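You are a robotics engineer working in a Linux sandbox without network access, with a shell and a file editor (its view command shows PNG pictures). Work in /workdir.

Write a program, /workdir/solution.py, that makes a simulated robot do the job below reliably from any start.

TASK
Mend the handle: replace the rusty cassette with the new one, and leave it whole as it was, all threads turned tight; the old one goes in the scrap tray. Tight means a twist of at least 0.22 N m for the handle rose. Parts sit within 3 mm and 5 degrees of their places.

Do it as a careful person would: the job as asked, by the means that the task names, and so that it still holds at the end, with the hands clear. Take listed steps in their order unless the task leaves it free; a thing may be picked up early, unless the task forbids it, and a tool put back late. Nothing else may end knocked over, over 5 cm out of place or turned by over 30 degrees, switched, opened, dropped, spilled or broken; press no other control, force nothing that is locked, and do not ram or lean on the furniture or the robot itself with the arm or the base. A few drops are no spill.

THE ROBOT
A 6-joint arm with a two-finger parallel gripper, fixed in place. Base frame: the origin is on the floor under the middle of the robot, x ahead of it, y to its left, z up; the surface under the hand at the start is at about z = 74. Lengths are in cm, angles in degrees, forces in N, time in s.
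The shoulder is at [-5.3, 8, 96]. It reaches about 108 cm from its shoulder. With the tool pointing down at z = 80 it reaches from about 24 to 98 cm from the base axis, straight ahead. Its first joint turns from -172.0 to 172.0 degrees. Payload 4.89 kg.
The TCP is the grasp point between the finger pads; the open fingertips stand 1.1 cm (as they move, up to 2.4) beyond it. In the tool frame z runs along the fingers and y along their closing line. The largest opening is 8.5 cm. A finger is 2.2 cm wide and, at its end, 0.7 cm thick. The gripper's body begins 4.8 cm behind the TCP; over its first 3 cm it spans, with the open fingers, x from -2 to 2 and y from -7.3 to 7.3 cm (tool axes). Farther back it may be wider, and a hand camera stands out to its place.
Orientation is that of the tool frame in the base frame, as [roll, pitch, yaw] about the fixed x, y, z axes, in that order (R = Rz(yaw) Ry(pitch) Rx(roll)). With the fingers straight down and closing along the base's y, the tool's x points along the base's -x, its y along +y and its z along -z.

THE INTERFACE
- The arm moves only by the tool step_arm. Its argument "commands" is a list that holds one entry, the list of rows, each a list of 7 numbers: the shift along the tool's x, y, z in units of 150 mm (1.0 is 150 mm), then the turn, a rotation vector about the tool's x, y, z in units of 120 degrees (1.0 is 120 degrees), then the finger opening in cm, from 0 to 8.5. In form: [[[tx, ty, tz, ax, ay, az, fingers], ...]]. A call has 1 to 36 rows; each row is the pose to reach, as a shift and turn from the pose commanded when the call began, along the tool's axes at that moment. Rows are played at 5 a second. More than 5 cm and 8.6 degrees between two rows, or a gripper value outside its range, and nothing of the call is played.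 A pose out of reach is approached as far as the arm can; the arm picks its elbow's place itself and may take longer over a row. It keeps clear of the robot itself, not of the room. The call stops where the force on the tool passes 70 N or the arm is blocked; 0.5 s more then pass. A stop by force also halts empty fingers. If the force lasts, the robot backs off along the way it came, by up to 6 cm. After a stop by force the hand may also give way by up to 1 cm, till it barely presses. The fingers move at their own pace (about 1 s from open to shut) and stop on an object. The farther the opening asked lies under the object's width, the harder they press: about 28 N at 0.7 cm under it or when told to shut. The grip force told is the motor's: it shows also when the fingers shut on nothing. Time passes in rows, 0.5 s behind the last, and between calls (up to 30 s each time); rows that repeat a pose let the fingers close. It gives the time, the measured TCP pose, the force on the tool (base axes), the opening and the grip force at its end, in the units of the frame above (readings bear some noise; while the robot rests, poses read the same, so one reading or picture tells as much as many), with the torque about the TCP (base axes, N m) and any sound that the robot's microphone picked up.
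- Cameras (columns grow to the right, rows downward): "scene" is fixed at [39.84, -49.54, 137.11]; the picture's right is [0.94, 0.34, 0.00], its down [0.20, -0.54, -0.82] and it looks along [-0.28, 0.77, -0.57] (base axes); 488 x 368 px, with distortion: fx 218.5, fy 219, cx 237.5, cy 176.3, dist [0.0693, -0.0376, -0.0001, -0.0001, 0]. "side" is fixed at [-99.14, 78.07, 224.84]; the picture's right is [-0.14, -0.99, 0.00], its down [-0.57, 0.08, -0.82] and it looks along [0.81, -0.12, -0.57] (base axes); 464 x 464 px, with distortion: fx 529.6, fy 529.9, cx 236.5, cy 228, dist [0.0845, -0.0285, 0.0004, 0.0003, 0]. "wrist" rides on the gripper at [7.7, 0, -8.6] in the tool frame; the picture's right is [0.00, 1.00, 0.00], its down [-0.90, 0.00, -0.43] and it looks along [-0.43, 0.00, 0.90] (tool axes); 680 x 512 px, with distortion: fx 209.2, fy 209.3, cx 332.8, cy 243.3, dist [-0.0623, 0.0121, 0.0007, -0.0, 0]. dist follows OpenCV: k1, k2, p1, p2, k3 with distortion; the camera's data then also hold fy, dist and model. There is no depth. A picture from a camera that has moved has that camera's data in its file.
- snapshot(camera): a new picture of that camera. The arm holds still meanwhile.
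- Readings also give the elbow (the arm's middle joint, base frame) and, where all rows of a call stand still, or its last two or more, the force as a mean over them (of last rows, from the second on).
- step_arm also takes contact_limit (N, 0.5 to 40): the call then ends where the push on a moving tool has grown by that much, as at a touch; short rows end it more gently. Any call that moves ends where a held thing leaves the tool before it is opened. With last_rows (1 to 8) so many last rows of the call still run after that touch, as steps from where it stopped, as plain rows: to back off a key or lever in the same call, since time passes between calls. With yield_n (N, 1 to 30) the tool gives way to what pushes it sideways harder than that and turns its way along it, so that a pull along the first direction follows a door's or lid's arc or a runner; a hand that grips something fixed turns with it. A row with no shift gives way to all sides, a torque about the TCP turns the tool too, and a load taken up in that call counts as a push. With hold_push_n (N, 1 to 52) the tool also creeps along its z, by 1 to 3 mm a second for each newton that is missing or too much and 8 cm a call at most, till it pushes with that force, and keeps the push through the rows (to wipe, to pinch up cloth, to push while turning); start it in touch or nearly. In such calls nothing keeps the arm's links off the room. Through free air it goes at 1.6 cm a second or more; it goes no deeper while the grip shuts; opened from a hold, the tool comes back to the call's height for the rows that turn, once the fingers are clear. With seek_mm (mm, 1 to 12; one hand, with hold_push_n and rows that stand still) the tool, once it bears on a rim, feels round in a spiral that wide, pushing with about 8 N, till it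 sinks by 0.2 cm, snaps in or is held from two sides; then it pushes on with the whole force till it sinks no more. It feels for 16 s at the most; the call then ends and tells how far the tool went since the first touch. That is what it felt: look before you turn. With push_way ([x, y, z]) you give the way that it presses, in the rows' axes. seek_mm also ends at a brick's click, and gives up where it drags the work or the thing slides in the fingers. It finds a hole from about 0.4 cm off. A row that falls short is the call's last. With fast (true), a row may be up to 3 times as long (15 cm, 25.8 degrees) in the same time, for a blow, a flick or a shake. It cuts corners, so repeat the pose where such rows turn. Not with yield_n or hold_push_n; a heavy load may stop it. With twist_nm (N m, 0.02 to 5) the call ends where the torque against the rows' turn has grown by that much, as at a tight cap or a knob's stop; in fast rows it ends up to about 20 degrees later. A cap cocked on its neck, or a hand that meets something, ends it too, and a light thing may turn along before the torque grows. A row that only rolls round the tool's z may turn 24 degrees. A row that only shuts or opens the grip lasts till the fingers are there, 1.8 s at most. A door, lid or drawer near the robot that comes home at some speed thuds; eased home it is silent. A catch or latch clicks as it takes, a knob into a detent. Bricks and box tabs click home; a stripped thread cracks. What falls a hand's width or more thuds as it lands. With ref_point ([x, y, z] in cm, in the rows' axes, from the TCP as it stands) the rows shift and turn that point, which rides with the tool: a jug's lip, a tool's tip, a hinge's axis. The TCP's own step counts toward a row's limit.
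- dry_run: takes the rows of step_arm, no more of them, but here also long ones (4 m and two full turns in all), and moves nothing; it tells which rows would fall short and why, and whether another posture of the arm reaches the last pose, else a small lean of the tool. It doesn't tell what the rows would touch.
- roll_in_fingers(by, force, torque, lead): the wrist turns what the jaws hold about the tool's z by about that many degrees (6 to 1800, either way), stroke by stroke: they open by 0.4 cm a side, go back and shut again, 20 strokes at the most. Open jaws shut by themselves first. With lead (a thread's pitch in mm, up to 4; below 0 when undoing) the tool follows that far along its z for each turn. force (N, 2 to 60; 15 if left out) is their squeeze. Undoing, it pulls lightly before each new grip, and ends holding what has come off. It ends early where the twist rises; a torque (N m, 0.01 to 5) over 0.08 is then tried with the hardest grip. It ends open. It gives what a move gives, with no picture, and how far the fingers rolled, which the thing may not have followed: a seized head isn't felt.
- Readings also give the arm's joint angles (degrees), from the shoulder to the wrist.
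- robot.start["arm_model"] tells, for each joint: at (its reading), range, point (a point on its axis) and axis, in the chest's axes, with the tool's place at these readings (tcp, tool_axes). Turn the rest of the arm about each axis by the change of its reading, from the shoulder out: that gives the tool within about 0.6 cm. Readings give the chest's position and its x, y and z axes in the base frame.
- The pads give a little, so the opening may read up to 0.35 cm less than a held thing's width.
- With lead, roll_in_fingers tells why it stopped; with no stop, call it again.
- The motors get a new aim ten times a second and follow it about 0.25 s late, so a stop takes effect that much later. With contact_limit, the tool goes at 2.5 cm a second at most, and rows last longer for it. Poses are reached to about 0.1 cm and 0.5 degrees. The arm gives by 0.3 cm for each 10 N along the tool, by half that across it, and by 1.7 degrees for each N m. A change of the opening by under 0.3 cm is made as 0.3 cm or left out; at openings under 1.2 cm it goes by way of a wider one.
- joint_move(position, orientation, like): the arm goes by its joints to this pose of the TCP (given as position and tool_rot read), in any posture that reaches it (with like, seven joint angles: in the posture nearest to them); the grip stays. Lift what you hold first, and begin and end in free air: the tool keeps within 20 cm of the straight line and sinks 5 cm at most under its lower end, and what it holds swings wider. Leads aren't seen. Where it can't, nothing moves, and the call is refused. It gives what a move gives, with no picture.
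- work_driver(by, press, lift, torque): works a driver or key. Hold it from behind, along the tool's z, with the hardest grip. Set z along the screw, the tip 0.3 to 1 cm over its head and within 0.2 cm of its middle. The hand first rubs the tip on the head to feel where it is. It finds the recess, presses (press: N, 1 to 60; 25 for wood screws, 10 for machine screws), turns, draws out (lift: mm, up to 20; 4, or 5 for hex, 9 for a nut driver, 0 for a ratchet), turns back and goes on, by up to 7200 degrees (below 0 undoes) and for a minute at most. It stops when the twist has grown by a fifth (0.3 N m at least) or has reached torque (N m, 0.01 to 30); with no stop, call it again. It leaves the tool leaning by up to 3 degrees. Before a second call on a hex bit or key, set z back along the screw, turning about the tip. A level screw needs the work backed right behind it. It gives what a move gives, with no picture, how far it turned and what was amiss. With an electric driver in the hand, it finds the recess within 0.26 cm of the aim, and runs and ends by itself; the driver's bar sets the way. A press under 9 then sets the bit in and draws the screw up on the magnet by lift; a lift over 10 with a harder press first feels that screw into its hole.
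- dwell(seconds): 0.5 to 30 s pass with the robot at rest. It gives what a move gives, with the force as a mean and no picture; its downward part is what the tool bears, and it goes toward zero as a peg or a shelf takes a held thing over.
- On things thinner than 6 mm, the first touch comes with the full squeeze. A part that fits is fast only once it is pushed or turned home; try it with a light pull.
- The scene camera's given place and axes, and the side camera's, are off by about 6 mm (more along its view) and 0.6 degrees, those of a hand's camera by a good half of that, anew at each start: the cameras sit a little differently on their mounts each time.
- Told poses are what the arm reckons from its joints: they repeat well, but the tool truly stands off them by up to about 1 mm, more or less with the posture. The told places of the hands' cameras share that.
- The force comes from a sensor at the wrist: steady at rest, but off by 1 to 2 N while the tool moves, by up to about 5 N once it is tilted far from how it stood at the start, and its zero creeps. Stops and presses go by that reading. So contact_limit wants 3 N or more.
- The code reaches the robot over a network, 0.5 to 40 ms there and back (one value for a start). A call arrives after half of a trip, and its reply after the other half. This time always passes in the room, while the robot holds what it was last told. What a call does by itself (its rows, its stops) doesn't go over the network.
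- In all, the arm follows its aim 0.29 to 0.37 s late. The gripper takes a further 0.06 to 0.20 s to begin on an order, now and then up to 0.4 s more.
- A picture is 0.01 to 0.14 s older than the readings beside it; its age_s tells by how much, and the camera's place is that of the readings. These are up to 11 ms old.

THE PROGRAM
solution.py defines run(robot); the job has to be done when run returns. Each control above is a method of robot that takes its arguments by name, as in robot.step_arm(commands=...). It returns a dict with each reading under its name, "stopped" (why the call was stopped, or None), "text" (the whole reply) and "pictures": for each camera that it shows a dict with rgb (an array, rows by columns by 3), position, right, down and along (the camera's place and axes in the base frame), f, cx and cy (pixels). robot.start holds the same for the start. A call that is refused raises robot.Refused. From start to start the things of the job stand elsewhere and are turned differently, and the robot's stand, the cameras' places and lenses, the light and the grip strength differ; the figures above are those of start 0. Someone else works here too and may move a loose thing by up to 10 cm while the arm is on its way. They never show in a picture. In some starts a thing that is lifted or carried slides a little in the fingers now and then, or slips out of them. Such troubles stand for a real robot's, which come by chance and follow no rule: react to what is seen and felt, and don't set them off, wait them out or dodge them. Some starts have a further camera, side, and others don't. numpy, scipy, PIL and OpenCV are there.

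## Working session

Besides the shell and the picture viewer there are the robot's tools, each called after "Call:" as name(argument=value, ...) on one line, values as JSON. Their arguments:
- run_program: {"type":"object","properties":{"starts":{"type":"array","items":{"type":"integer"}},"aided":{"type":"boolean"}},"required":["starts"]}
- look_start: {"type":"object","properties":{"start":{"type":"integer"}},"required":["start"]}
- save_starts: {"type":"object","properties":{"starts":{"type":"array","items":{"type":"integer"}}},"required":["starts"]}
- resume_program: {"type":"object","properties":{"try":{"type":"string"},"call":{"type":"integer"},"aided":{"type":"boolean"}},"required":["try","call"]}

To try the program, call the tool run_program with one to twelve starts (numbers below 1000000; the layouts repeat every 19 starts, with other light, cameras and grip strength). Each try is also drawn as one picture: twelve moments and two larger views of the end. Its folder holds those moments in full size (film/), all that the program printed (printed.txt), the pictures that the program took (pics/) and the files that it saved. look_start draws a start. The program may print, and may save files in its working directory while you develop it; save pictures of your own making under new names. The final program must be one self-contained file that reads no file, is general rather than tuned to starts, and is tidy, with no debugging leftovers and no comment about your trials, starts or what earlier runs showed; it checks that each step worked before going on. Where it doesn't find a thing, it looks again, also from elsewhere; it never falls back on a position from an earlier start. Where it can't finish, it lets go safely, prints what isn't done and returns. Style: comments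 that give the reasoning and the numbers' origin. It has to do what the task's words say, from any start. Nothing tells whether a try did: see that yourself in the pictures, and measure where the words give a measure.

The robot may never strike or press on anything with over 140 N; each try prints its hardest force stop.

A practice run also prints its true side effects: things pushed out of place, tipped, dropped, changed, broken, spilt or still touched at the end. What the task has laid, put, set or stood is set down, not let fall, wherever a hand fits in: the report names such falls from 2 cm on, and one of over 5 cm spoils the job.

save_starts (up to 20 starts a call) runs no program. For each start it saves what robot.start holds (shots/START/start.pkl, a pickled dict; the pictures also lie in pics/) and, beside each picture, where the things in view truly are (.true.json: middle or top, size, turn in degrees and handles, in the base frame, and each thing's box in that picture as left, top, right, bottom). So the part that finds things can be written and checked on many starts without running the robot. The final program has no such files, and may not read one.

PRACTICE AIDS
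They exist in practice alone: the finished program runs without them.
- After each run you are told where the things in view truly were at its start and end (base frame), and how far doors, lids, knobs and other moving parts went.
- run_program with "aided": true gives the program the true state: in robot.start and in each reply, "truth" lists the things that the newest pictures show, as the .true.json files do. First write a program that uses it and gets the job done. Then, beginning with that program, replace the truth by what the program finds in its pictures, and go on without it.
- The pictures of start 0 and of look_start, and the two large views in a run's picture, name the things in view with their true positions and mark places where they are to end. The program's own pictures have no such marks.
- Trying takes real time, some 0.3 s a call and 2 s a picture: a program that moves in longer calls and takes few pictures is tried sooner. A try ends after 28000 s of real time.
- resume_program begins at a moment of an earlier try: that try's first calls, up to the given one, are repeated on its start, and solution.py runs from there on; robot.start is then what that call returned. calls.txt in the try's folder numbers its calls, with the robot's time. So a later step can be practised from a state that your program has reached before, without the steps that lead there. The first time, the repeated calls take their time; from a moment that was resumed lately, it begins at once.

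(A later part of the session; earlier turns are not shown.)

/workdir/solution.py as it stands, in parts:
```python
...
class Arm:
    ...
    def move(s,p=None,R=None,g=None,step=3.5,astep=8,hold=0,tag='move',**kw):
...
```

Call:
resume_program(try="017_start17", call=401, aided=true)

```text
start 17: the program ran to its end; ended at 947 s after 16 calls; force stops 0; side effects: lev lever is still touched; picture: runs/018_start17/film.png
truly, at the start (base frame, cm): cassette middle [3.0, 55.6, 74.4], turned 33.0 degrees; nylon bush middle [9.2, 75.7, 80.2], turned -45.0 degrees; handle rose middle [9.2, 75.7, 79.3], turned -45.0 degrees; door lever middle [13.3, 71.6, 83.0], turned -45.0 degrees; lev scrap top [38.2, 51.6, 74.4], turned -45.0 degrees; scrap tray middle [38.2, 51.6, 75.5], turned -45.0 degrees; leaflet middle [39.0, 85.5, 87.3], turned -57.0 degrees
truly, at the end (base frame, cm): nylon bush middle [9.2, 75.7, 80.2], turned -45.0 degrees; handle rose middle [9.2, 75.7, 79.3], turned 97.0 degrees; door lever middle [13.3, 71.6, 83.0], turned -45.0 degrees; rusty cassette middle [38.3, 51.7, 74.8], turned -45.0 degrees; lev scrap top [38.2, 51.6, 74.4], turned -45.0 degrees; lever rest middle [-3.9, 101.5, 76.1], turned -45.0 degrees; leaflet middle [39.0, 85.5, 87.3], turned -57.0 degrees; scrap tray middle [38.2, 51.6, 75.5], turned -45.0 degrees
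move t 937.6 p [9.4, 75.48, 84.38] r [-180.0, 0.0, 135.1] F [2.7, -6.8, 19.9] T [-0.01, 0.0, 0.04] w 1.89 31.9 stop None j [77.2, 44.1, 0.0, 73.1, 117.2, 90.0, 122.1]
      ['mean force: [2.64, -6.67, 19.83]']
     door lever [13.2, 71.6, 83.1] yaw -45.0 tilt 0 [80.9, 85.3] [13.4, 1.9, 4.4]
move t 938.9 p [9.4, 75.48, 84.38] r [-180.0, 0.0, 135.1] F [2.6, -7.1, 22.1] T [-0.04, 0.01, 0.04] w 1.89 31.8 stop None j [77.2, 44.1, 0.0, 73.1, 117.3, 90.0, 122.1]
      ['mean force: [2.49, -7.21, 21.86]']
     door lever [13.2, 71.6, 83.1] yaw -45.0 tilt 0 [80.9, 85.3] [13.4, 1.9, 4.4]
move t 940.2 p [9.4, 75.48, 84.37] r [179.9, 0.0, 135.1] F [2.5, -8.2, 26.0] T [-0.08, 0.01, 0.04] w 1.89 32.0 stop None j [77.2, 44.2, 0.0, 73.1, 117.3, 90.1, 122.2]
      ['mean force: [2.28, -8.27, 25.51]']
     door lever [13.2, 71.6, 83.1] yaw -45.0 tilt 0 [80.9, 85.3] [13.4, 1.9, 4.4]
move t 941.5 p [9.4, 75.46, 84.26] r [-180.0, 0.1, 135.0] F [1.1, -11.8, 26.7] T [-0.06, -0.12, 0.02] w 1.89 31.6 stop None j [77.2, 44.2, 0.0, 73.2, 117.4, 90.1, 122.2]
      ['mean force: [1.62, -10.24, 26.66]', 'heard: snap']
     door lever [13.3, 71.6, 83.0] yaw -45.0 tilt 0 [80.8, 85.2] [13.4, 1.9, 4.4]
move t 942.8 p [9.4, 75.46, 84.26] r [-180.0, 0.1, 135.0] F [1.0, -11.4, 24.3] T [-0.02, -0.14, 0.02] w 1.89 31.4 stop None j [77.2, 44.2, 0.0, 73.2, 117.3, 90.1, 122.2]
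      ['mean force: [1.28, -11.33, 24.69]']
     door lever [13.3, 71.6, 83.0] yaw -45.0 tilt 0 [80.8, 85.2] [13.4, 1.9, 4.4]
move t 944.1 p [9.4, 75.46, 84.26] r [-180.0, 0.1, 135.0] F [1.3, -10.5, 20.8] T [0.01, -0.11, 0.02] w 1.89 31.8 stop None j [77.2, 44.2, 0.0, 73.2, 117.3, 90.1, 122.2]
      ['mean force: [1.46, -10.36, 20.99]']
     door lever [13.3, 71.6, 83.0] yaw -45.0 tilt 0 [80.8, 85.2] [13.4, 1.9, 4.4]
move t 945.4 p [9.4, 75.46, 84.27] r [-180.0, 0.1, 135.0] F [1.4, -9.4, 18.6] T [-0.02, -0.12, 0.02] w 1.89 31.7 stop None j [77.2, 44.2, 0.0, 73.2, 117.3, 90.0, 122.2]
      ['mean force: [1.56, -9.7, 18.76]']
     door lever [13.3, 71.6, 83.0] yaw -45.0 tilt 0 [80.8, 85.2] [13.4, 1.9, 4.4]
move t 946.7 p [9.4, 75.46, 84.27] r [-180.0, 0.1, 135.0] F [1.9, -9.0, 14.9] T [0.08, -0.08, 0.02] w 1.89 32.1 stop None j [77.2, 44.2, 0.0, 73.2, 117.3, 90.0, 122.2]
      ['mean force: [1.8, -8.73, 15.08]']
     door lever [13.3, 71.6, 83.0] yaw -45.0 tilt 0 [80.8, 85.2] [13.4, 1.9, 4.4]
```

Call:
run_program(starts=[2,5,18], aided=true)

```text
start 2: the program ran to its end; ended at 143 s after 99 calls; force stops 0; side effects: none; picture: runs/019_start2/film.png
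truly, at the start (base frame, cm): cassette middle [21.3, 69.3, 74.4], turned 82.0 degrees; handle rose middle [16.3, 89.8, 79.3], turned -45.0 degrees; door lever middle [20.3, 85.7, 83.0], turned -45.0 degrees; lev scrap top [45.3, 65.8, 74.4], turned -45.0 degrees
truly, at the end (base frame, cm): cassette middle [21.3, 69.3, 74.4], turned 82.0 degrees; nylon bush middle [11.2, 89.9, 79.0], turned -45.0 degrees; handle rose middle [20.8, 85.3, 79.2], turned -73.0 degrees; door lever middle [23.1, 79.7, 78.1], turned 45.0 degrees; rusty cassette middle [16.3, 89.8, 79.2], turned -45.0 degrees; lev scrap top [45.3, 65.8, 74.4], turned -45.0 degrees; scrap tray middle [45.3, 65.8, 75.5], turned -45.0 degrees
  lever_got      t=24.6 [-5.51 -0.    1.2 ] yaw 0 tilt 0 w 1.89 44.6
   ! 26.1 ['heard: pop']
  lever_up       t=27.0 [-5.57  0.09  1.18] yaw 0 tilt 0 w 1.89 44.8
  lever_over     t=31.3 [-5.5  -0.02  1.2 ] yaw 0 tilt 0 w 1.89 44.4
  strokes 5
  rose_got       t=93.7 [0.06 0.   1.42] yaw -117 tilt 0 w 5.15 44.8
  rose_over      t=99.2 [-0.03 -0.05  1.43] yaw -117 tilt 0 w 5.15 44.5
  rose_set       t=102.3 [-0.03 -0.04  1.42] yaw -117 tilt 0 w 5.15 45.4
  bush_got       t=109.9 [-0.05  0.01  2.22] yaw -90 tilt 0 w 1.79 44.3
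  bush_over      t=112.1 [-0.05 -0.01  2.22] yaw -90 tilt 0 w 1.79 45.0
  bush_set       t=114.9 [-0.03 -0.05  2.22] yaw -90 tilt 0 w 1.79 44.8
  rusty_got      t=123.6 [0.   0.07 1.99] yaw -45 tilt 0 w 3.81 44.9
DROPPED rusty cassette t 125.4 tcp [ 0.3  0.  85.8]
   lies [ 0.   0.  79.2] 0.0 0

start 5: the program ran to its end; ended at 142 s after 99 calls; force stops 0; side effects: none; picture: runs/019_start5/film.png
truly, at the start (base frame, cm): cassette middle [26.0, 80.2, 74.4], turned 30.0 degrees; handle rose middle [12.7, 79.2, 79.3], turned -45.0 degrees; door lever middle [16.8, 75.1, 83.0], turned -45.0 degrees; lev scrap top [41.7, 55.2, 74.4], turned -45.0 degrees
truly, at the end (base frame, cm): cassette middle [26.0, 80.2, 74.4], turned 30.0 degrees; nylon bush middle [7.6, 79.3, 79.0], turned -45.0 degrees; handle rose middle [17.2, 74.7, 79.2], turned -79.0 degrees; door lever middle [19.6, 69.1, 78.1], turned 45.0 degrees; rusty cassette middle [12.7, 79.2, 79.2], turned -44.0 degrees; lev scrap top [41.7, 55.2, 74.4], turned -45.0 degrees; scrap tray middle [41.7, 55.2, 75.5], turned -45.0 degrees
  lever_got      t=23.9 [-5.59  0.    1.22] yaw 0 tilt 0 w 1.88 31.7
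   ! 25.4 ['heard: pop']
  lever_up       t=26.3 [-5.57  0.    1.2 ] yaw 0 tilt 0 w 1.88 31.9
  lever_over     t=30.8 [-5.59 -0.04  1.17] yaw 0 tilt 0 w 1.88 31.3
  strokes 5
  rose_got       t=93.5 [ 0.01 -0.02  1.48] yaw -121 tilt 0 w 5.12 32.0
  rose_over      t=99.1 [-0.01  0.03  2.03] yaw -124 tilt 1 w 5.08 31.9
  rose_set       t=101.3 [ 0.   -0.05  2.05] yaw -124 tilt 1 w 5.08 31.7
  bush_got       t=109.3 [-0.04 -0.03  2.25] yaw -90 tilt 0 w 1.81 31.9
  bush_over      t=111.5 [-0.02  0.02  2.26] yaw -90 tilt 0 w 1.81 31.5
  bush_set       t=114.2 [-0.08 -0.04  2.25] yaw -90 tilt 0 w 1.81 32.3
  rusty_got      t=123.0 [-0.   -0.01  1.97] yaw -45 tilt 0 w 3.79 31.9
DROPPED rusty cassette t 124.2 tcp [-0.  -0.  85.9]
   lies [ 0.   0.  79.2] 1.0 0

start 18: the program ran to its end; ended at 279 s after 159 calls; force stops 0; side effects: none; picture: runs/019_start18/film.png
truly, at the start (base frame, cm): cassette middle [73.3, 39.5, 74.4], turned -78.0 degrees; handle rose middle [65.0, 47.0, 79.3], turned -90.0 degrees; door lever middle [65.0, 41.2, 83.0], turned -90.0 degrees; lev scrap top [65.3, 24.0, 74.4], turned -23.0 degrees; scrap tray middle [65.3, 24.0, 75.5], turned -23.0 degrees
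truly, at the end (base frame, cm): nylon bush middle [65.0, 47.1, 80.2], turned -90.0 degrees; handle rose middle [65.0, 47.0, 79.3], turned -60.0 degrees; door lever middle [65.0, 41.2, 83.0], turned -90.0 degrees; rusty cassette middle [65.3, 24.1, 74.8], turned 22.0 degrees; lev scrap top [65.3, 24.0, 74.4], turned -23.0 degrees; leaflet middle [88.9, 43.9, 87.3], turned -92.0 degrees; scrap tray middle [65.3, 24.0, 75.5], turned -23.0 degrees; lever rest middle [74.0, 74.5, 76.1], turned -90.0 degrees
  lever_got      t=23.9 [-5.59 -0.06  1.2 ] yaw 0 tilt 0 w 1.86 37.5
   ! 25.4 ['heard: pop']
  lever_up       t=26.2 [-5.63 -0.06  1.2 ] yaw 0 tilt 0 w 1.86 37.7
  lever_over     t=30.5 [-5.63  0.02  1.18] yaw 0 tilt 0 w 1.86 37.7
  strokes 5
  rose_got       t=94.0 [-0.23  0.    1.44] yaw -117 tilt 0 w 5.17 37.8
  rose_over      t=99.6 [-0.08  0.11  1.41] yaw -117 tilt 0 w 5.17 37.7
  rose_set       t=102.5 [-0.09  0.08  1.39] yaw -117 tilt 0 w 5.17 37.6
  bush_got       t=109.9 [0.05 0.09 2.25] yaw -92 tilt 0 w 1.79 37.4
  bush_over      t=112.1 [0.04 0.07 2.22] yaw -92 tilt 0 w 1.79 38.2
  bush_set       t=114.8 [0.08 0.07 2.26] yaw -92 tilt 0 w 1.79 37.5
  rusty_got      t=123.5 [-0.    0.01  1.94] yaw -45 tilt 0 w 3.8 38.2
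  rusty_over     t=128.2 [-0.08  0.09  1.97] yaw -45 tilt 0 w 3.8 37.7
  tray moved [0. 0. 0.]
  rusty_set      t=132.2 [-0.07  0.03  1.96] yaw -45 tilt 0 w 3.8 38.0
  cassette moved [0. 0. 0.]
  cass_got       t=142.3 [-0.04  0.12  2.06] yaw -90 tilt 0 w 3.76 37.7
  cass_over      t=145.4 [-0.03  0.03  2.04] yaw -90 tilt 0 w 3.76 37.8
  err [-0.03 -0.03  0.04]
  cass_set       t=151.5 [0.01 0.04 2.05] yaw -90 tilt 0 w 3.76 37.6
  z 81.25
  bush moved [0. 0. 0.]
  bush_got       t=159.9 [0.04 0.1  2.24] yaw -92 tilt 0 w 1.79 38.1
  bush_over      t=162.3 [0.   0.09 2.18] yaw -92 tilt 0 w 1.79 37.5
  bush_set       t=167.2 [0.02 0.04 2.23] yaw -92 tilt 0 w 1.79 38.3
  rose moved [0. 0. 0.]
  rose_got       t=175.9 [-0.02  0.04  1.45] yaw -117 tilt 0 w 5.17 37.3
  rose_over      t=178.4 [0.04 0.12 1.42] yaw -117 tilt 0 w 5.17 38.2
  rose_set       t=184.4 [0.   0.07 1.46] yaw -117 tilt 0 w 5.17 38.2
  z 81.06
  roll 252.7 [65.08 46.97 80.8 ] ['fingers rolled: 1020.0', 'strokes: 7'] {'name': 'handle rose', 'centre': [65.0, 47.0, 79.3], 'size': [5.2, 5.2, 1.6], 'yaw': -60.0, 'tilt': 0, 'foot_top_z': [78.5, 80.1]}
  lever [11.9 -2.3 78.1] 90.0 11
  lever_got      t=263.7 [-5.62  0.07  1.23] yaw 0 tilt 0 w 1.86 38.3
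  lever_over     t=268.3 [-5.62 -0.07  1.24] yaw 0 tilt 0 w 1.86 38.1
  lever_in       t=272.9 [-5.51 -0.1   1.21] yaw 0 tilt 0 w 1.86 37.6
   ! 276.0 ['heard: snap']
  push [-2.2, -0.8, 22.0] [65.04 46.85 83.64]
  lever_set      t=276.0 [-5.65 -0.06  0.64] yaw 0 tilt 0 w 1.86 37.9
{'name': 'door lever', 'centre': [65.0, 41.2, 83.0], 'size': [13.4, 1.9, 4.4], 'yaw': -90.0, 'tilt': 0, 'foot_top_z': [80.8, 85.2]}
```

```bash
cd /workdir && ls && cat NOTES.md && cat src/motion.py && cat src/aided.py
```

```text
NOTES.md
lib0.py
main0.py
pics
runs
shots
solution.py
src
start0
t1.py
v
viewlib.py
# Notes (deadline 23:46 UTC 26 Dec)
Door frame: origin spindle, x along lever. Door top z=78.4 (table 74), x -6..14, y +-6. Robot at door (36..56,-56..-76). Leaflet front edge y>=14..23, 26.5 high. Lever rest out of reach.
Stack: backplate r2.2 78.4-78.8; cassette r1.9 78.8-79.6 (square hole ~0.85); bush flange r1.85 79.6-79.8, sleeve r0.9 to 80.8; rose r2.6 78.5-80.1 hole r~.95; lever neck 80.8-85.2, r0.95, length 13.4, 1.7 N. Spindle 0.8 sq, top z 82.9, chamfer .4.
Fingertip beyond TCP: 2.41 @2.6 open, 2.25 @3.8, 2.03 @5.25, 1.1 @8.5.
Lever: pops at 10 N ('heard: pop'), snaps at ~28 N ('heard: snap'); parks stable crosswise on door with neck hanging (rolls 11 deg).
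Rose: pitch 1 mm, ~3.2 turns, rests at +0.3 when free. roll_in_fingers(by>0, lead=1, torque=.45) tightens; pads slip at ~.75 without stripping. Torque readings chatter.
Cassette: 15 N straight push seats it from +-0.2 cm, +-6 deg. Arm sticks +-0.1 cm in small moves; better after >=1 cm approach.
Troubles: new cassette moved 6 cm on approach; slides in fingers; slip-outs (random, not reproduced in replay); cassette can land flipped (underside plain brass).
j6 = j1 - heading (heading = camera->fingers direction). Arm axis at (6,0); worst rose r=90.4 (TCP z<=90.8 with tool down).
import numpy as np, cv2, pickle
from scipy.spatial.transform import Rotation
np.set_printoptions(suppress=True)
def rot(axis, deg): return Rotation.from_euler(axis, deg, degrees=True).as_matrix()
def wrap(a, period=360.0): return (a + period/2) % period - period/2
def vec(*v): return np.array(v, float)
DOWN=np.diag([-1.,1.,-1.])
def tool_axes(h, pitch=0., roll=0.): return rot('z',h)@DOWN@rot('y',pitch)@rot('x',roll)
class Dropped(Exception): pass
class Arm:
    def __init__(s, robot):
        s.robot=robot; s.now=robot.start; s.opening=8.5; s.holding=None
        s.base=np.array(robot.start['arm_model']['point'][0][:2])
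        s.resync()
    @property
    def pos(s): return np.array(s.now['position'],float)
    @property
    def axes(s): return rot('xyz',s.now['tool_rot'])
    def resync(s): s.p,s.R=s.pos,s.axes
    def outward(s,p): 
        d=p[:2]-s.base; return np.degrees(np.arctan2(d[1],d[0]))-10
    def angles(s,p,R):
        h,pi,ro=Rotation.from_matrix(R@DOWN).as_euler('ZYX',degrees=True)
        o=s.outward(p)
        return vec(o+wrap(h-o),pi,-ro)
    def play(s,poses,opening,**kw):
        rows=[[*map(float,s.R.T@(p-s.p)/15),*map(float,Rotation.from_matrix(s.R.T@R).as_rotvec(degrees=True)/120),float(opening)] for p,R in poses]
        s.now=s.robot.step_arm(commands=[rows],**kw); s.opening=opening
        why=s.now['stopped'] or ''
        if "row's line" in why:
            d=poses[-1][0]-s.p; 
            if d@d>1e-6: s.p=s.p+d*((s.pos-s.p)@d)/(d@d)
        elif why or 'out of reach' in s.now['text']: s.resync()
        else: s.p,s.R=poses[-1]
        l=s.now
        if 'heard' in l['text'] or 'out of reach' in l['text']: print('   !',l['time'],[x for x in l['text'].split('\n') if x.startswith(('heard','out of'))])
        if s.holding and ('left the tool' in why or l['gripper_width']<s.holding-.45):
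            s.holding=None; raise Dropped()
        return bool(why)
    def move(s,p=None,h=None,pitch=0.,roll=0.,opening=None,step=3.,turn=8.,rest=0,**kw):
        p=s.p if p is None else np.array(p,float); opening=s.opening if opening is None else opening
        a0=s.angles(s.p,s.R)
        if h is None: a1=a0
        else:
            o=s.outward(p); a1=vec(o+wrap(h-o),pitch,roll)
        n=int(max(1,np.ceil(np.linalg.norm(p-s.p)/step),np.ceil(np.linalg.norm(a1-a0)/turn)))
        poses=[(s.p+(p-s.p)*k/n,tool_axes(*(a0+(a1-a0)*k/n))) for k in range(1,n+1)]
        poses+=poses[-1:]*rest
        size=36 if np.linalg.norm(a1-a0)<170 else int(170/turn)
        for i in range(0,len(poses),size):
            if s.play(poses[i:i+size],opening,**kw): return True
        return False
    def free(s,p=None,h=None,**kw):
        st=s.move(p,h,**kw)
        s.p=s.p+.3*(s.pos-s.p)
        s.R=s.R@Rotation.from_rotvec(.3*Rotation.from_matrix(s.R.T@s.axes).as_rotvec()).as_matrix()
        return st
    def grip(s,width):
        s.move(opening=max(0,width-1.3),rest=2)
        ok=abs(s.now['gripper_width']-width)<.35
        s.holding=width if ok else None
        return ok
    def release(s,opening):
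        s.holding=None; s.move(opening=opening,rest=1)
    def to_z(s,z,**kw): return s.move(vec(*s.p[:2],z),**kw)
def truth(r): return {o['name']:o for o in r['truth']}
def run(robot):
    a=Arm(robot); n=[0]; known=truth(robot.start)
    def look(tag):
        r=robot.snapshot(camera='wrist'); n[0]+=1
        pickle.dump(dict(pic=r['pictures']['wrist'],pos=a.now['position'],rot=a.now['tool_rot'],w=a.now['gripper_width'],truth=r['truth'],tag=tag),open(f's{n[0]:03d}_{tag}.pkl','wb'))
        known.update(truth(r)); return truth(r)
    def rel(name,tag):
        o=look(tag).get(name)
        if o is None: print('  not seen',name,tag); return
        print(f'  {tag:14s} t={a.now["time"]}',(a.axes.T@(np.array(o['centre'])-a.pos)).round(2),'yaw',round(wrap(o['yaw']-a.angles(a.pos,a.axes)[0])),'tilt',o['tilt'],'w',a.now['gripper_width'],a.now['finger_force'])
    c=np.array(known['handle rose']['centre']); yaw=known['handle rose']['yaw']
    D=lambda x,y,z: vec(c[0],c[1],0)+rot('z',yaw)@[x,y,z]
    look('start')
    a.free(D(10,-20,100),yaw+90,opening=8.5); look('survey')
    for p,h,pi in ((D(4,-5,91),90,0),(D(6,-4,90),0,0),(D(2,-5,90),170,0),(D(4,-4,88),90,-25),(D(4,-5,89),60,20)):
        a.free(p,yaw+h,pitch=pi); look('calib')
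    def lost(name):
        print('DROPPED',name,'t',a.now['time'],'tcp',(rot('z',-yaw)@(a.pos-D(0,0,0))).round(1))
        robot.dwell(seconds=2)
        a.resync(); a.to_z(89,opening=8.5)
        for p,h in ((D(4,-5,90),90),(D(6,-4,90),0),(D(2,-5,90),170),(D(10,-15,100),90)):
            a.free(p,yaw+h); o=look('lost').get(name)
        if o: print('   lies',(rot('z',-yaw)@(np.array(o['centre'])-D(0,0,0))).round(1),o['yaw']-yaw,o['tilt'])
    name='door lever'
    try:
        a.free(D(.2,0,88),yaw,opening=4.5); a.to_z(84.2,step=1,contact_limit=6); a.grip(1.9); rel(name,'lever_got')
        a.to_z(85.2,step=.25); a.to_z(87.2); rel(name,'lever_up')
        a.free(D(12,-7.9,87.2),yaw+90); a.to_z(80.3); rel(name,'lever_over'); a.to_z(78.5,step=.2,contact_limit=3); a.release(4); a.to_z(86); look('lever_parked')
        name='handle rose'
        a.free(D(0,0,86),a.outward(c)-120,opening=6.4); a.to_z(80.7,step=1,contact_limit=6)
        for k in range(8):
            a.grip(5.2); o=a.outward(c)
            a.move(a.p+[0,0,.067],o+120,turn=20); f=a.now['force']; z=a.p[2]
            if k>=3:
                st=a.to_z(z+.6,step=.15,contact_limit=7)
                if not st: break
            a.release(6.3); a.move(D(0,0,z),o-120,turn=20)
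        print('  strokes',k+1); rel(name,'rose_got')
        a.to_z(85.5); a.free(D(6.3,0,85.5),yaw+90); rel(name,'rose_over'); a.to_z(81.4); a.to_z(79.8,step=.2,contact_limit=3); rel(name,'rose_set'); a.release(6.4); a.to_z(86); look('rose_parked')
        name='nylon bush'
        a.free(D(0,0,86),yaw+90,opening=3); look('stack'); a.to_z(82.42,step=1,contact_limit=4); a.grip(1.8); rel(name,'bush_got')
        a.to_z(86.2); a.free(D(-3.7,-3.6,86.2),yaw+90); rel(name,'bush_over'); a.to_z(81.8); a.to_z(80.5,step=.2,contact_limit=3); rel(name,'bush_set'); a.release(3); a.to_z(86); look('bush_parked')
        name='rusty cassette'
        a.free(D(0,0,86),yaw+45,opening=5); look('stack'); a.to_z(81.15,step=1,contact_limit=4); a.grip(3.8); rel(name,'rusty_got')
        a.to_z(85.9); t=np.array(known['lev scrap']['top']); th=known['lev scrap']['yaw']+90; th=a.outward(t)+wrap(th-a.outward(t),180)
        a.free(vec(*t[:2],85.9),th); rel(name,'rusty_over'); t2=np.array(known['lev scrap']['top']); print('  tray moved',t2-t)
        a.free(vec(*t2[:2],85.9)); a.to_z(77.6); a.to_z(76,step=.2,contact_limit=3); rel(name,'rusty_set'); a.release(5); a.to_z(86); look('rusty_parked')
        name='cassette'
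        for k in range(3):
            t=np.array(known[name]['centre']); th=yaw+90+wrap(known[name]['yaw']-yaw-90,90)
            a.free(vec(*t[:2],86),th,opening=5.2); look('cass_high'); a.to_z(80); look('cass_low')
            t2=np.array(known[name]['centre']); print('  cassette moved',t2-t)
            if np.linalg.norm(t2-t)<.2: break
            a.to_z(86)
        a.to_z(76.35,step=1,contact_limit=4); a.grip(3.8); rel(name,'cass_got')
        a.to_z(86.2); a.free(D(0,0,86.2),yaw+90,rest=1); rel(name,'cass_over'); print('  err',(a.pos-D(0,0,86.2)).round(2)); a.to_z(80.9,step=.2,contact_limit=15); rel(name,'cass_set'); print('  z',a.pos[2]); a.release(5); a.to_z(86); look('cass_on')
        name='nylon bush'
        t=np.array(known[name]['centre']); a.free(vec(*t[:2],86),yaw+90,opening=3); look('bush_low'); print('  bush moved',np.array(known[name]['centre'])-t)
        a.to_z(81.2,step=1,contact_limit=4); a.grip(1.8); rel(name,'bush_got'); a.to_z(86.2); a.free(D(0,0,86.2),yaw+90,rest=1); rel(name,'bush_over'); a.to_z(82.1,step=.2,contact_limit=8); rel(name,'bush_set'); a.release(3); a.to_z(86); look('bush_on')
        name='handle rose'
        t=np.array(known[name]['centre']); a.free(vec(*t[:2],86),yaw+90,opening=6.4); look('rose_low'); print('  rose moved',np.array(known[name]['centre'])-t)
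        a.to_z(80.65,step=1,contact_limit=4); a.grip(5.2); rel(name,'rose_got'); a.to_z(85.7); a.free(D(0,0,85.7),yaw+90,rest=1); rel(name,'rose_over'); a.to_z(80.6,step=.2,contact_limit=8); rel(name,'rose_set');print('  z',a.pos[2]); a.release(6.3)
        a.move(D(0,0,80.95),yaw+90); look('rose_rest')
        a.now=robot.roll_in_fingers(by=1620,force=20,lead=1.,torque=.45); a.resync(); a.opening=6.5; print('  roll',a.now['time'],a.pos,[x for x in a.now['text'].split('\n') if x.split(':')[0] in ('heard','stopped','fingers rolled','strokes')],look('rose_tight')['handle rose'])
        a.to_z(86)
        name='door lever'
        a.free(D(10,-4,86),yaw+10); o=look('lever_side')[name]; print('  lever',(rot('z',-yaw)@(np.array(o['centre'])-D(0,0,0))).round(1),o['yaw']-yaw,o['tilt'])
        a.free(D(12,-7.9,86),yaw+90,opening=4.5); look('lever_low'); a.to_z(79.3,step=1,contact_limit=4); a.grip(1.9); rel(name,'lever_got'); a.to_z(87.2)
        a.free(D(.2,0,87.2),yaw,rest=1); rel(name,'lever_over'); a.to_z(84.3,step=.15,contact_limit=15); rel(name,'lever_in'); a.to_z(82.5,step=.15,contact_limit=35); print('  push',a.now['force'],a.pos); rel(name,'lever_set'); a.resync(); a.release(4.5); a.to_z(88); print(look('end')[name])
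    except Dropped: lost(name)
```

```bash
cd /workdir && cat viewlib.py && ls runs && ls runs/019_start2 | head -80 && cat runs/019_start2/printed.txt | head -100
```

```text
import pickle, cv2, numpy as np
def load(f): return pickle.load(open(f,'rb'))
def project(pic,P):
    P=np.atleast_2d(np.asarray(P,float))-pic['position']
    z=P@pic['along']; x=P@pic['right']/z; y=P@pic['down']/z
    k1,k2,p1,p2,k3=pic['dist']; r2=x*x+y*y; d=1+k1*r2+k2*r2*r2+k3*r2**3
    xd=x*d+2*p1*x*y+p2*(r2+2*x*x); yd=y*d+p1*(r2+2*y*y)+2*p2*x*y
    return np.stack([pic['f']*xd+pic['cx'],pic['fy']*yd+pic['cy']],-1)
def ortho(pic,c,u,v,w,h,res):
    xs=(np.arange(int(w/res))-int(w/res)/2+.5)*res; ys=(np.arange(int(h/res))-int(h/res)/2+.5)*res
    X,Y=np.meshgrid(xs,ys)
    P=np.array(c)+X[...,None]*np.array(u)+Y[...,None]*np.array(v)
    q=project(pic,P.reshape(-1,3)).reshape(*X.shape,2).astype(np.float32)
    return cv2.remap(pic['rgb'],q[...,0],q[...,1],cv2.INTER_CUBIC)
def save(f,im): cv2.imwrite(f,im[...,::-1] if im.ndim==3 else im)
def grid(ims,nc):
    ims=list(ims)
    while len(ims)%nc: ims.append(np.zeros_like(ims[0]))
    return np.vstack([np.hstack(ims[j:j+nc]) for j in range(0,len(ims),nc)])
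002_start17
003_start17
004_start17
005_start17
006_start17
007_start17
008_start17
009_start17
010_start17
011_start17
012_start17
013_start17
014_start17
015_start17
016_start17
017_start17
018_start17
019_start18
019_start2
019_start5
calls.txt
film
film.png
pics
printed.txt
s001_start.pkl
s002_survey.pkl
s003_calib.pkl
s004_calib.pkl
s005_calib.pkl
s006_calib.pkl
s007_calib.pkl
s008_lever_got.pkl
s009_lever_up.pkl
s010_lever_over.pkl
s011_lever_parked.pkl
s012_rose_got.pkl
s013_rose_over.pkl
s014_rose_set.pkl
s015_rose_parked.pkl
s016_stack.pkl
s017_bush_got.pkl
s018_bush_over.pkl
s019_bush_set.pkl
s020_bush_parked.pkl
s021_stack.pkl
s022_rusty_got.pkl
s023_lost.pkl
s024_lost.pkl
s025_lost.pkl
s026_lost.pkl
solution.py
  lever_got      t=24.6 [-5.51 -0.    1.2 ] yaw 0 tilt 0 w 1.89 44.6
   ! 26.1 ['heard: pop']
  lever_up       t=27.0 [-5.57  0.09  1.18] yaw 0 tilt 0 w 1.89 44.8
  lever_over     t=31.3 [-5.5  -0.02  1.2 ] yaw 0 tilt 0 w 1.89 44.4
  strokes 5
  rose_got       t=93.7 [0.06 0.   1.42] yaw -117 tilt 0 w 5.15 44.8
  rose_over      t=99.2 [-0.03 -0.05  1.43] yaw -117 tilt 0 w 5.15 44.5
  rose_set       t=102.3 [-0.03 -0.04  1.42] yaw -117 tilt 0 w 5.15 45.4
  bush_got       t=109.9 [-0.05  0.01  2.22] yaw -90 tilt 0 w 1.79 44.3
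  bush_over      t=112.1 [-0.05 -0.01  2.22] yaw -90 tilt 0 w 1.79 45.0
  bush_set       t=114.9 [-0.03 -0.05  2.22] yaw -90 tilt 0 w 1.79 44.8
  rusty_got      t=123.6 [0.   0.07 1.99] yaw -45 tilt 0 w 3.81 44.9
DROPPED rusty cassette t 125.4 tcp [ 0.3  0.  85.8]
   lies [ 0.   0.  79.2] 0.0 0
```

```bash
cd /workdir && tail -20 runs/019_start2/calls.txt | cut -c1-600; echo; cat runs/019_start5/printed.txt; tail -12 runs/019_start5/calls.txt | cut -c1-400; cat runs/019_start18/printed.txt
```

```text
80 116.4 s step_arm
81 117.4 s step_arm
82 117.4 s snapshot
83 119.3 s step_arm
84 119.3 s snapshot
85 122.0 s step_arm
86 123.6 s step_arm
87 123.6 s snapshot
88 124.7 s step_arm
89 125.4 s step_arm
90 127.9 s dwell
91 129.6 s step_arm
92 131.5 s step_arm
93 131.5 s snapshot
94 134.6 s step_arm
95 134.6 s snapshot
96 139.7 s step_arm
97 139.7 s snapshot
98 142.5 s step_arm
99 142.6 s snapshot

  lever_got      t=23.9 [-5.59  0.    1.22] yaw 0 tilt 0 w 1.88 31.7
   ! 25.4 ['heard: pop']
  lever_up       t=26.3 [-5.57  0.    1.2 ] yaw 0 tilt 0 w 1.88 31.9
  lever_over     t=30.8 [-5.59 -0.04  1.17] yaw 0 tilt 0 w 1.88 31.3
  strokes 5
  rose_got       t=93.5 [ 0.01 -0.02  1.48] yaw -121 tilt 0 w 5.12 32.0
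  rose_over      t=99.1 [-0.01  0.03  2.03] yaw -124 tilt 1 w 5.08 31.9
  rose_set       t=101.3 [ 0.   -0.05  2.05] yaw -124 tilt 1 w 5.08 31.7
  bush_got       t=109.3 [-0.04 -0.03  2.25] yaw -90 tilt 0 w 1.81 31.9
  bush_over      t=111.5 [-0.02  0.02  2.26] yaw -90 tilt 0 w 1.81 31.5
  bush_set       t=114.2 [-0.08 -0.04  2.25] yaw -90 tilt 0 w 1.81 32.3
  rusty_got      t=123.0 [-0.   -0.01  1.97] yaw -45 tilt 0 w 3.79 31.9
DROPPED rusty cassette t 124.2 tcp [-0.  -0.  85.9]
   lies [ 0.   0.  79.2] 1.0 0
88 124.2 s step_arm
89 126.8 s dwell
90 128.5 s step_arm
91 130.4 s step_arm
92 130.5 s snapshot
93 133.6 s step_arm
94 133.6 s snapshot
95 138.5 s step_arm
96 139.4 s step_arm
97 139.4 s snapshot
98 142.3 s step_arm
99 142.3 s snapshot
  lever_got      t=23.9 [-5.59 -0.06  1.2 ] yaw 0 tilt 0 w 1.86 37.5
   ! 25.4 ['heard: pop']
  lever_up       t=26.2 [-5.63 -0.06  1.2 ] yaw 0 tilt 0 w 1.86 37.7
  lever_over     t=30.5 [-5.63  0.02  1.18] yaw 0 tilt 0 w 1.86 37.7
  strokes 5
  rose_got       t=94.0 [-0.23  0.    1.44] yaw -117 tilt 0 w 5.17 37.8
  rose_over      t=99.6 [-0.08  0.11  1.41] yaw -117 tilt 0 w 5.17 37.7
  rose_set       t=102.5 [-0.09  0.08  1.39] yaw -117 tilt 0 w 5.17 37.6
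  bush_got       t=109.9 [0.05 0.09 2.25] yaw -92 tilt 0 w 1.79 37.4
  bush_over      t=112.1 [0.04 0.07 2.22] yaw -92 tilt 0 w 1.79 38.2
  bush_set       t=114.8 [0.08 0.07 2.26] yaw -92 tilt 0 w 1.79 37.5
  rusty_got      t=123.5 [-0.    0.01  1.94] yaw -45 tilt 0 w 3.8 38.2
  rusty_over     t=128.2 [-0.08  0.09  1.97] yaw -45 tilt 0 w 3.8 37.7
  tray moved [0. 0. 0.]
  rusty_set      t=132.2 [-0.07  0.03  1.96] yaw -45 tilt 0 w 3.8 38.0
  cassette moved [0. 0. 0.]
  cass_got       t=142.3 [-0.04  0.12  2.06] yaw -90 tilt 0 w 3.76 37.7
  cass_over      t=145.4 [-0.03  0.03  2.04] yaw -90 tilt 0 w 3.76 37.8
  err [-0.03 -0.03  0.04]
  cass_set       t=151.5 [0.01 0.04 2.05] yaw -90 tilt 0 w 3.76 37.6
  z 81.25
  bush moved [0. 0. 0.]
  bush_got       t=159.9 [0.04 0.1  2.24] yaw -92 tilt 0 w 1.79 38.1
  bush_over      t=162.3 [0.   0.09 2.18] yaw -92 tilt 0 w 1.79 37.5
  bush_set       t=167.2 [0.02 0.04 2.23] yaw -92 tilt 0 w 1.79 38.3
  rose moved [0. 0. 0.]
  rose_got       t=175.9 [-0.02  0.04  1.45] yaw -117 tilt 0 w 5.17 37.3
  rose_over      t=178.4 [0.04 0.12 1.42] yaw -117 tilt 0 w 5.17 38.2
  rose_set       t=184.4 [0.   0.07 1.46] yaw -117 tilt 0 w 5.17 38.2
  z 81.06
  roll 252.7 [65.08 46.97 80.8 ] ['fingers rolled: 1020.0', 'strokes: 7'] {'name': 'handle rose', 'centre': [65.0, 47.0, 79.3], 'size': [5.2, 5.2, 1.6], 'yaw': -60.0, 'tilt': 0, 'foot_top_z': [78.5, 80.1]}
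  lever [11.9 -2.3 78.1] 90.0 11
  lever_got      t=263.7 [-5.62  0.07  1.23] yaw 0 tilt 0 w 1.86 38.3
  lever_over     t=268.3 [-5.62 -0.07  1.24] yaw 0 tilt 0 w 1.86 38.1
  lever_in       t=272.9 [-5.51 -0.1   1.21] yaw 0 tilt 0 w 1.86 37.6
   ! 276.0 ['heard: snap']
  push [-2.2, -0.8, 22.0] [65.04 46.85 83.64]
  lever_set      t=276.0 [-5.65 -0.06  0.64] yaw 0 tilt 0 w 1.86 37.9
{'name': 'door lever', 'centre': [65.0, 41.2, 83.0], 'size': [13.4, 1.9, 4.4], 'yaw': -90.0, 'tilt': 0, 'foot_top_z': [80.8, 85.2]}
```

View /workdir/runs/019_start2/film.png

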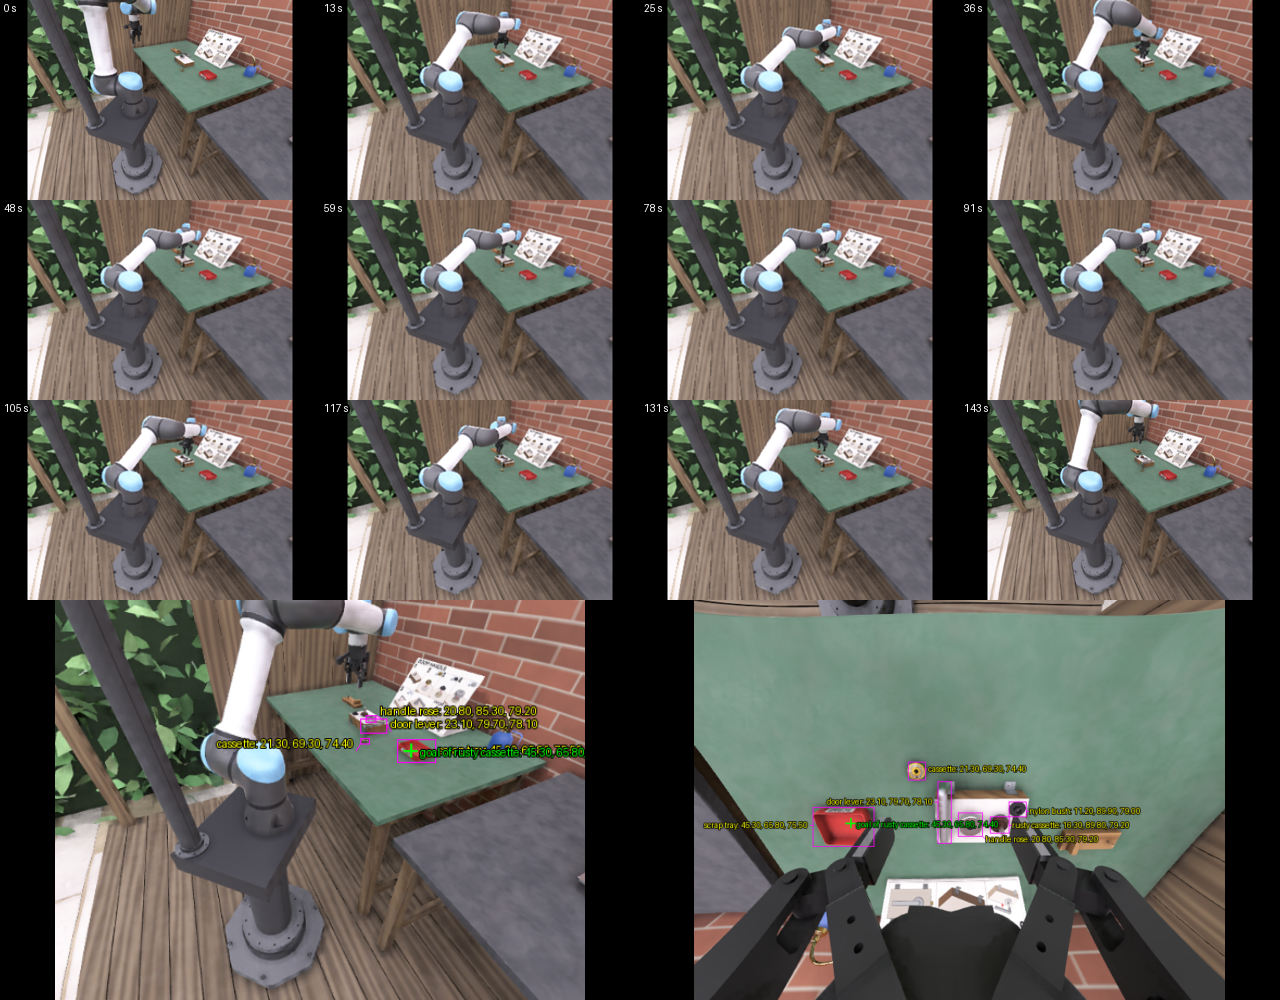

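```bash
cd /workdir && cat > src/t_lift.py <<'EOF'
def truth(r): return {o['name']:o for o in r['truth']}
def run(robot):
    a=Arm(robot); a.opening=2.5
    print(a.now['position'],a.now['gripper_width'],a.now['finger_force'])
    z0=a.p[2]
    for k in range(4):
        a.holding=None
        for z in (82,83,84,85,85.9,85.9,85.9):
            a.to_z(z); n=a.now
            print(k,n['time'],n['position'],n['force'],n['gripper_width'],n['finger_force'],n['stopped'],[x for x in n['text'].split('\n') if x.startswith('heard')])
            if n['gripper_width']<3.3: break
        o=truth(robot.snapshot(camera='wrist')).get('rusty cassette'); print(o)
        if n['gripper_width']<3.3:
            a.move(opening=5,rest=1); a.to_z(z0,step=1,contact_limit=4); a.grip(3.8)
        else: a.to_z(z0,step=.3,contact_limit=5)
EOF
cat src/motion.py src/t_lift.py > solution.py
```

```text
(no output)
```

Call:
resume_program(try="019_start2", call=87, aided=true)

```text
start 2: the program ran to its end; ended at 163 s after 36 calls; force stops 0; side effects: lev cassette old is still touched; picture: runs/020_start2/film.png
truly, at the start (base frame, cm): cassette middle [21.3, 69.3, 74.4], turned 82.0 degrees; handle rose middle [16.3, 89.8, 79.3], turned -45.0 degrees; door lever middle [20.3, 85.7, 83.0], turned -45.0 degrees; lev scrap top [45.3, 65.8, 74.4], turned -45.0 degrees
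truly, at the end (base frame, cm): cassette middle [21.3, 69.3, 74.4], turned 82.0 degrees; nylon bush middle [11.2, 89.9, 79.0], turned -45.0 degrees; handle rose middle [20.8, 85.3, 79.2], turned -73.0 degrees; door lever middle [23.1, 79.7, 78.1], turned 45.0 degrees; rusty cassette middle [16.3, 89.8, 79.2], turned -43.0 degrees; lev scrap top [45.3, 65.8, 74.4], turned -45.0 degrees; lever rest middle [3.2, 115.6, 76.1], turned -45.0 degrees; leaflet middle [48.0, 107.1, 87.3], turned -44.0 degrees; scrap tray middle [45.3, 65.8, 75.5], turned -45.0 degrees
[16.28, 89.84, 81.17] 3.81 44.7
0 124.5 [16.28, 89.83, 81.99] [-0.2, 0.5, -1.1] 3.81 45.2 None []
0 125.4 [16.29, 89.82, 82.95] [-0.6, 0.4, -1.4] 3.81 44.2 None []
0 126.2 [16.28, 89.83, 83.97] [-0.2, 0.4, -1.7] 3.81 45.3 None []
0 127.1 [16.3, 89.83, 84.97] [0.0, -0.2, -0.7] 3.36 1.0 None []
0 127.5 [16.3, 89.83, 84.99] [0.1, -0.2, -0.7] 2.48 0.0 stopped in row 1: the held thing left the tool; the commanded pose is now the measured one []
{'name': 'rusty cassette', 'centre': [16.3, 89.8, 79.2], 'size': [3.8, 3.8, 0.8], 'yaw': -43.0, 'tilt': 0, 'foot_top_z': [78.8, 79.6]}
1 133.9 [16.3, 89.79, 82.01] [-0.4, 0.1, -1.7] 3.81 44.7 None []
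1 134.7 [16.29, 89.79, 83.02] [-0.2, 0.8, -0.9] 3.81 44.6 None []
1 135.6 [16.31, 89.8, 83.98] [0.1, 0.7, -1.9] 3.81 44.6 None []
1 136.5 [16.32, 89.78, 84.97] [-0.3, 0.2, -1.0] 3.81 44.9 None []
1 137.3 [16.29, 89.86, 85.84] [-0.8, 0.7, -1.1] 3.81 44.8 None []
1 138.2 [16.31, 89.87, 85.9] [-0.3, 0.8, -1.1] 3.81 45.0 None []
1 139.1 [16.31, 89.87, 85.9] [-0.3, 1.0, -1.1] 3.81 44.7 None []
{'name': 'rusty cassette', 'centre': [16.2, 89.9, 83.9], 'size': [3.8, 3.8, 0.8], 'yaw': -43.0, 'tilt': 0, 'foot_top_z': [83.5, 84.3]}
2 143.8 [16.31, 89.83, 82.06] [-0.3, 0.2, -1.4] 3.81 44.9 None []
2 144.7 [16.32, 89.8, 83.0] [0.2, 0.3, -1.8] 3.81 45.0 None []
2 145.5 [16.32, 89.8, 84.01] [-0.4, 0.9, -1.4] 3.81 45.2 None []
2 146.4 [16.3, 89.84, 84.98] [-0.1, -0.3, -2.0] 3.81 44.9 None []
2 147.3 [16.31, 89.84, 85.88] [-0.5, 0.3, -1.2] 3.81 44.6 None []
2 148.1 [16.31, 89.83, 85.89] [-0.6, 0.7, -1.0] 3.81 44.3 None []
2 149.0 [16.31, 89.83, 85.89] [-0.5, 0.6, -1.1] 3.81 44.6 None []
{'name': 'rusty cassette', 'centre': [16.3, 89.8, 83.9], 'size': [3.8, 3.8, 0.8], 'yaw': -43.0, 'tilt': 0, 'foot_top_z': [83.5, 84.3]}
3 153.8 [16.31, 89.8, 82.02] [-0.6, 0.9, -1.3] 3.81 45.3 None []
3 154.6 [16.33, 89.82, 82.99] [0.0, 0.6, -0.8] 3.81 45.1 None []
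3 155.5 [16.31, 89.8, 83.99] [-0.1, 0.5, -1.2] 3.81 44.9 None []
3 156.3 [16.32, 89.83, 85.02] [-0.3, 0.7, -0.7] 3.81 44.6 None []
3 157.2 [16.26, 89.8, 85.91] [0.0, 0.2, -0.7] 3.81 44.9 None []
3 158.1 [16.28, 89.8, 85.89] [0.0, 0.3, -0.4] 3.81 44.7 None []
3 158.9 [16.27, 89.8, 85.89] [-0.1, 0.3, -0.5] 3.81 44.6 None []
{'name': 'rusty cassette', 'centre': [16.2, 89.8, 83.9], 'size': [3.8, 3.8, 0.8], 'yaw': -43.0, 'tilt': 0, 'foot_top_z': [83.5, 84.3]}
```

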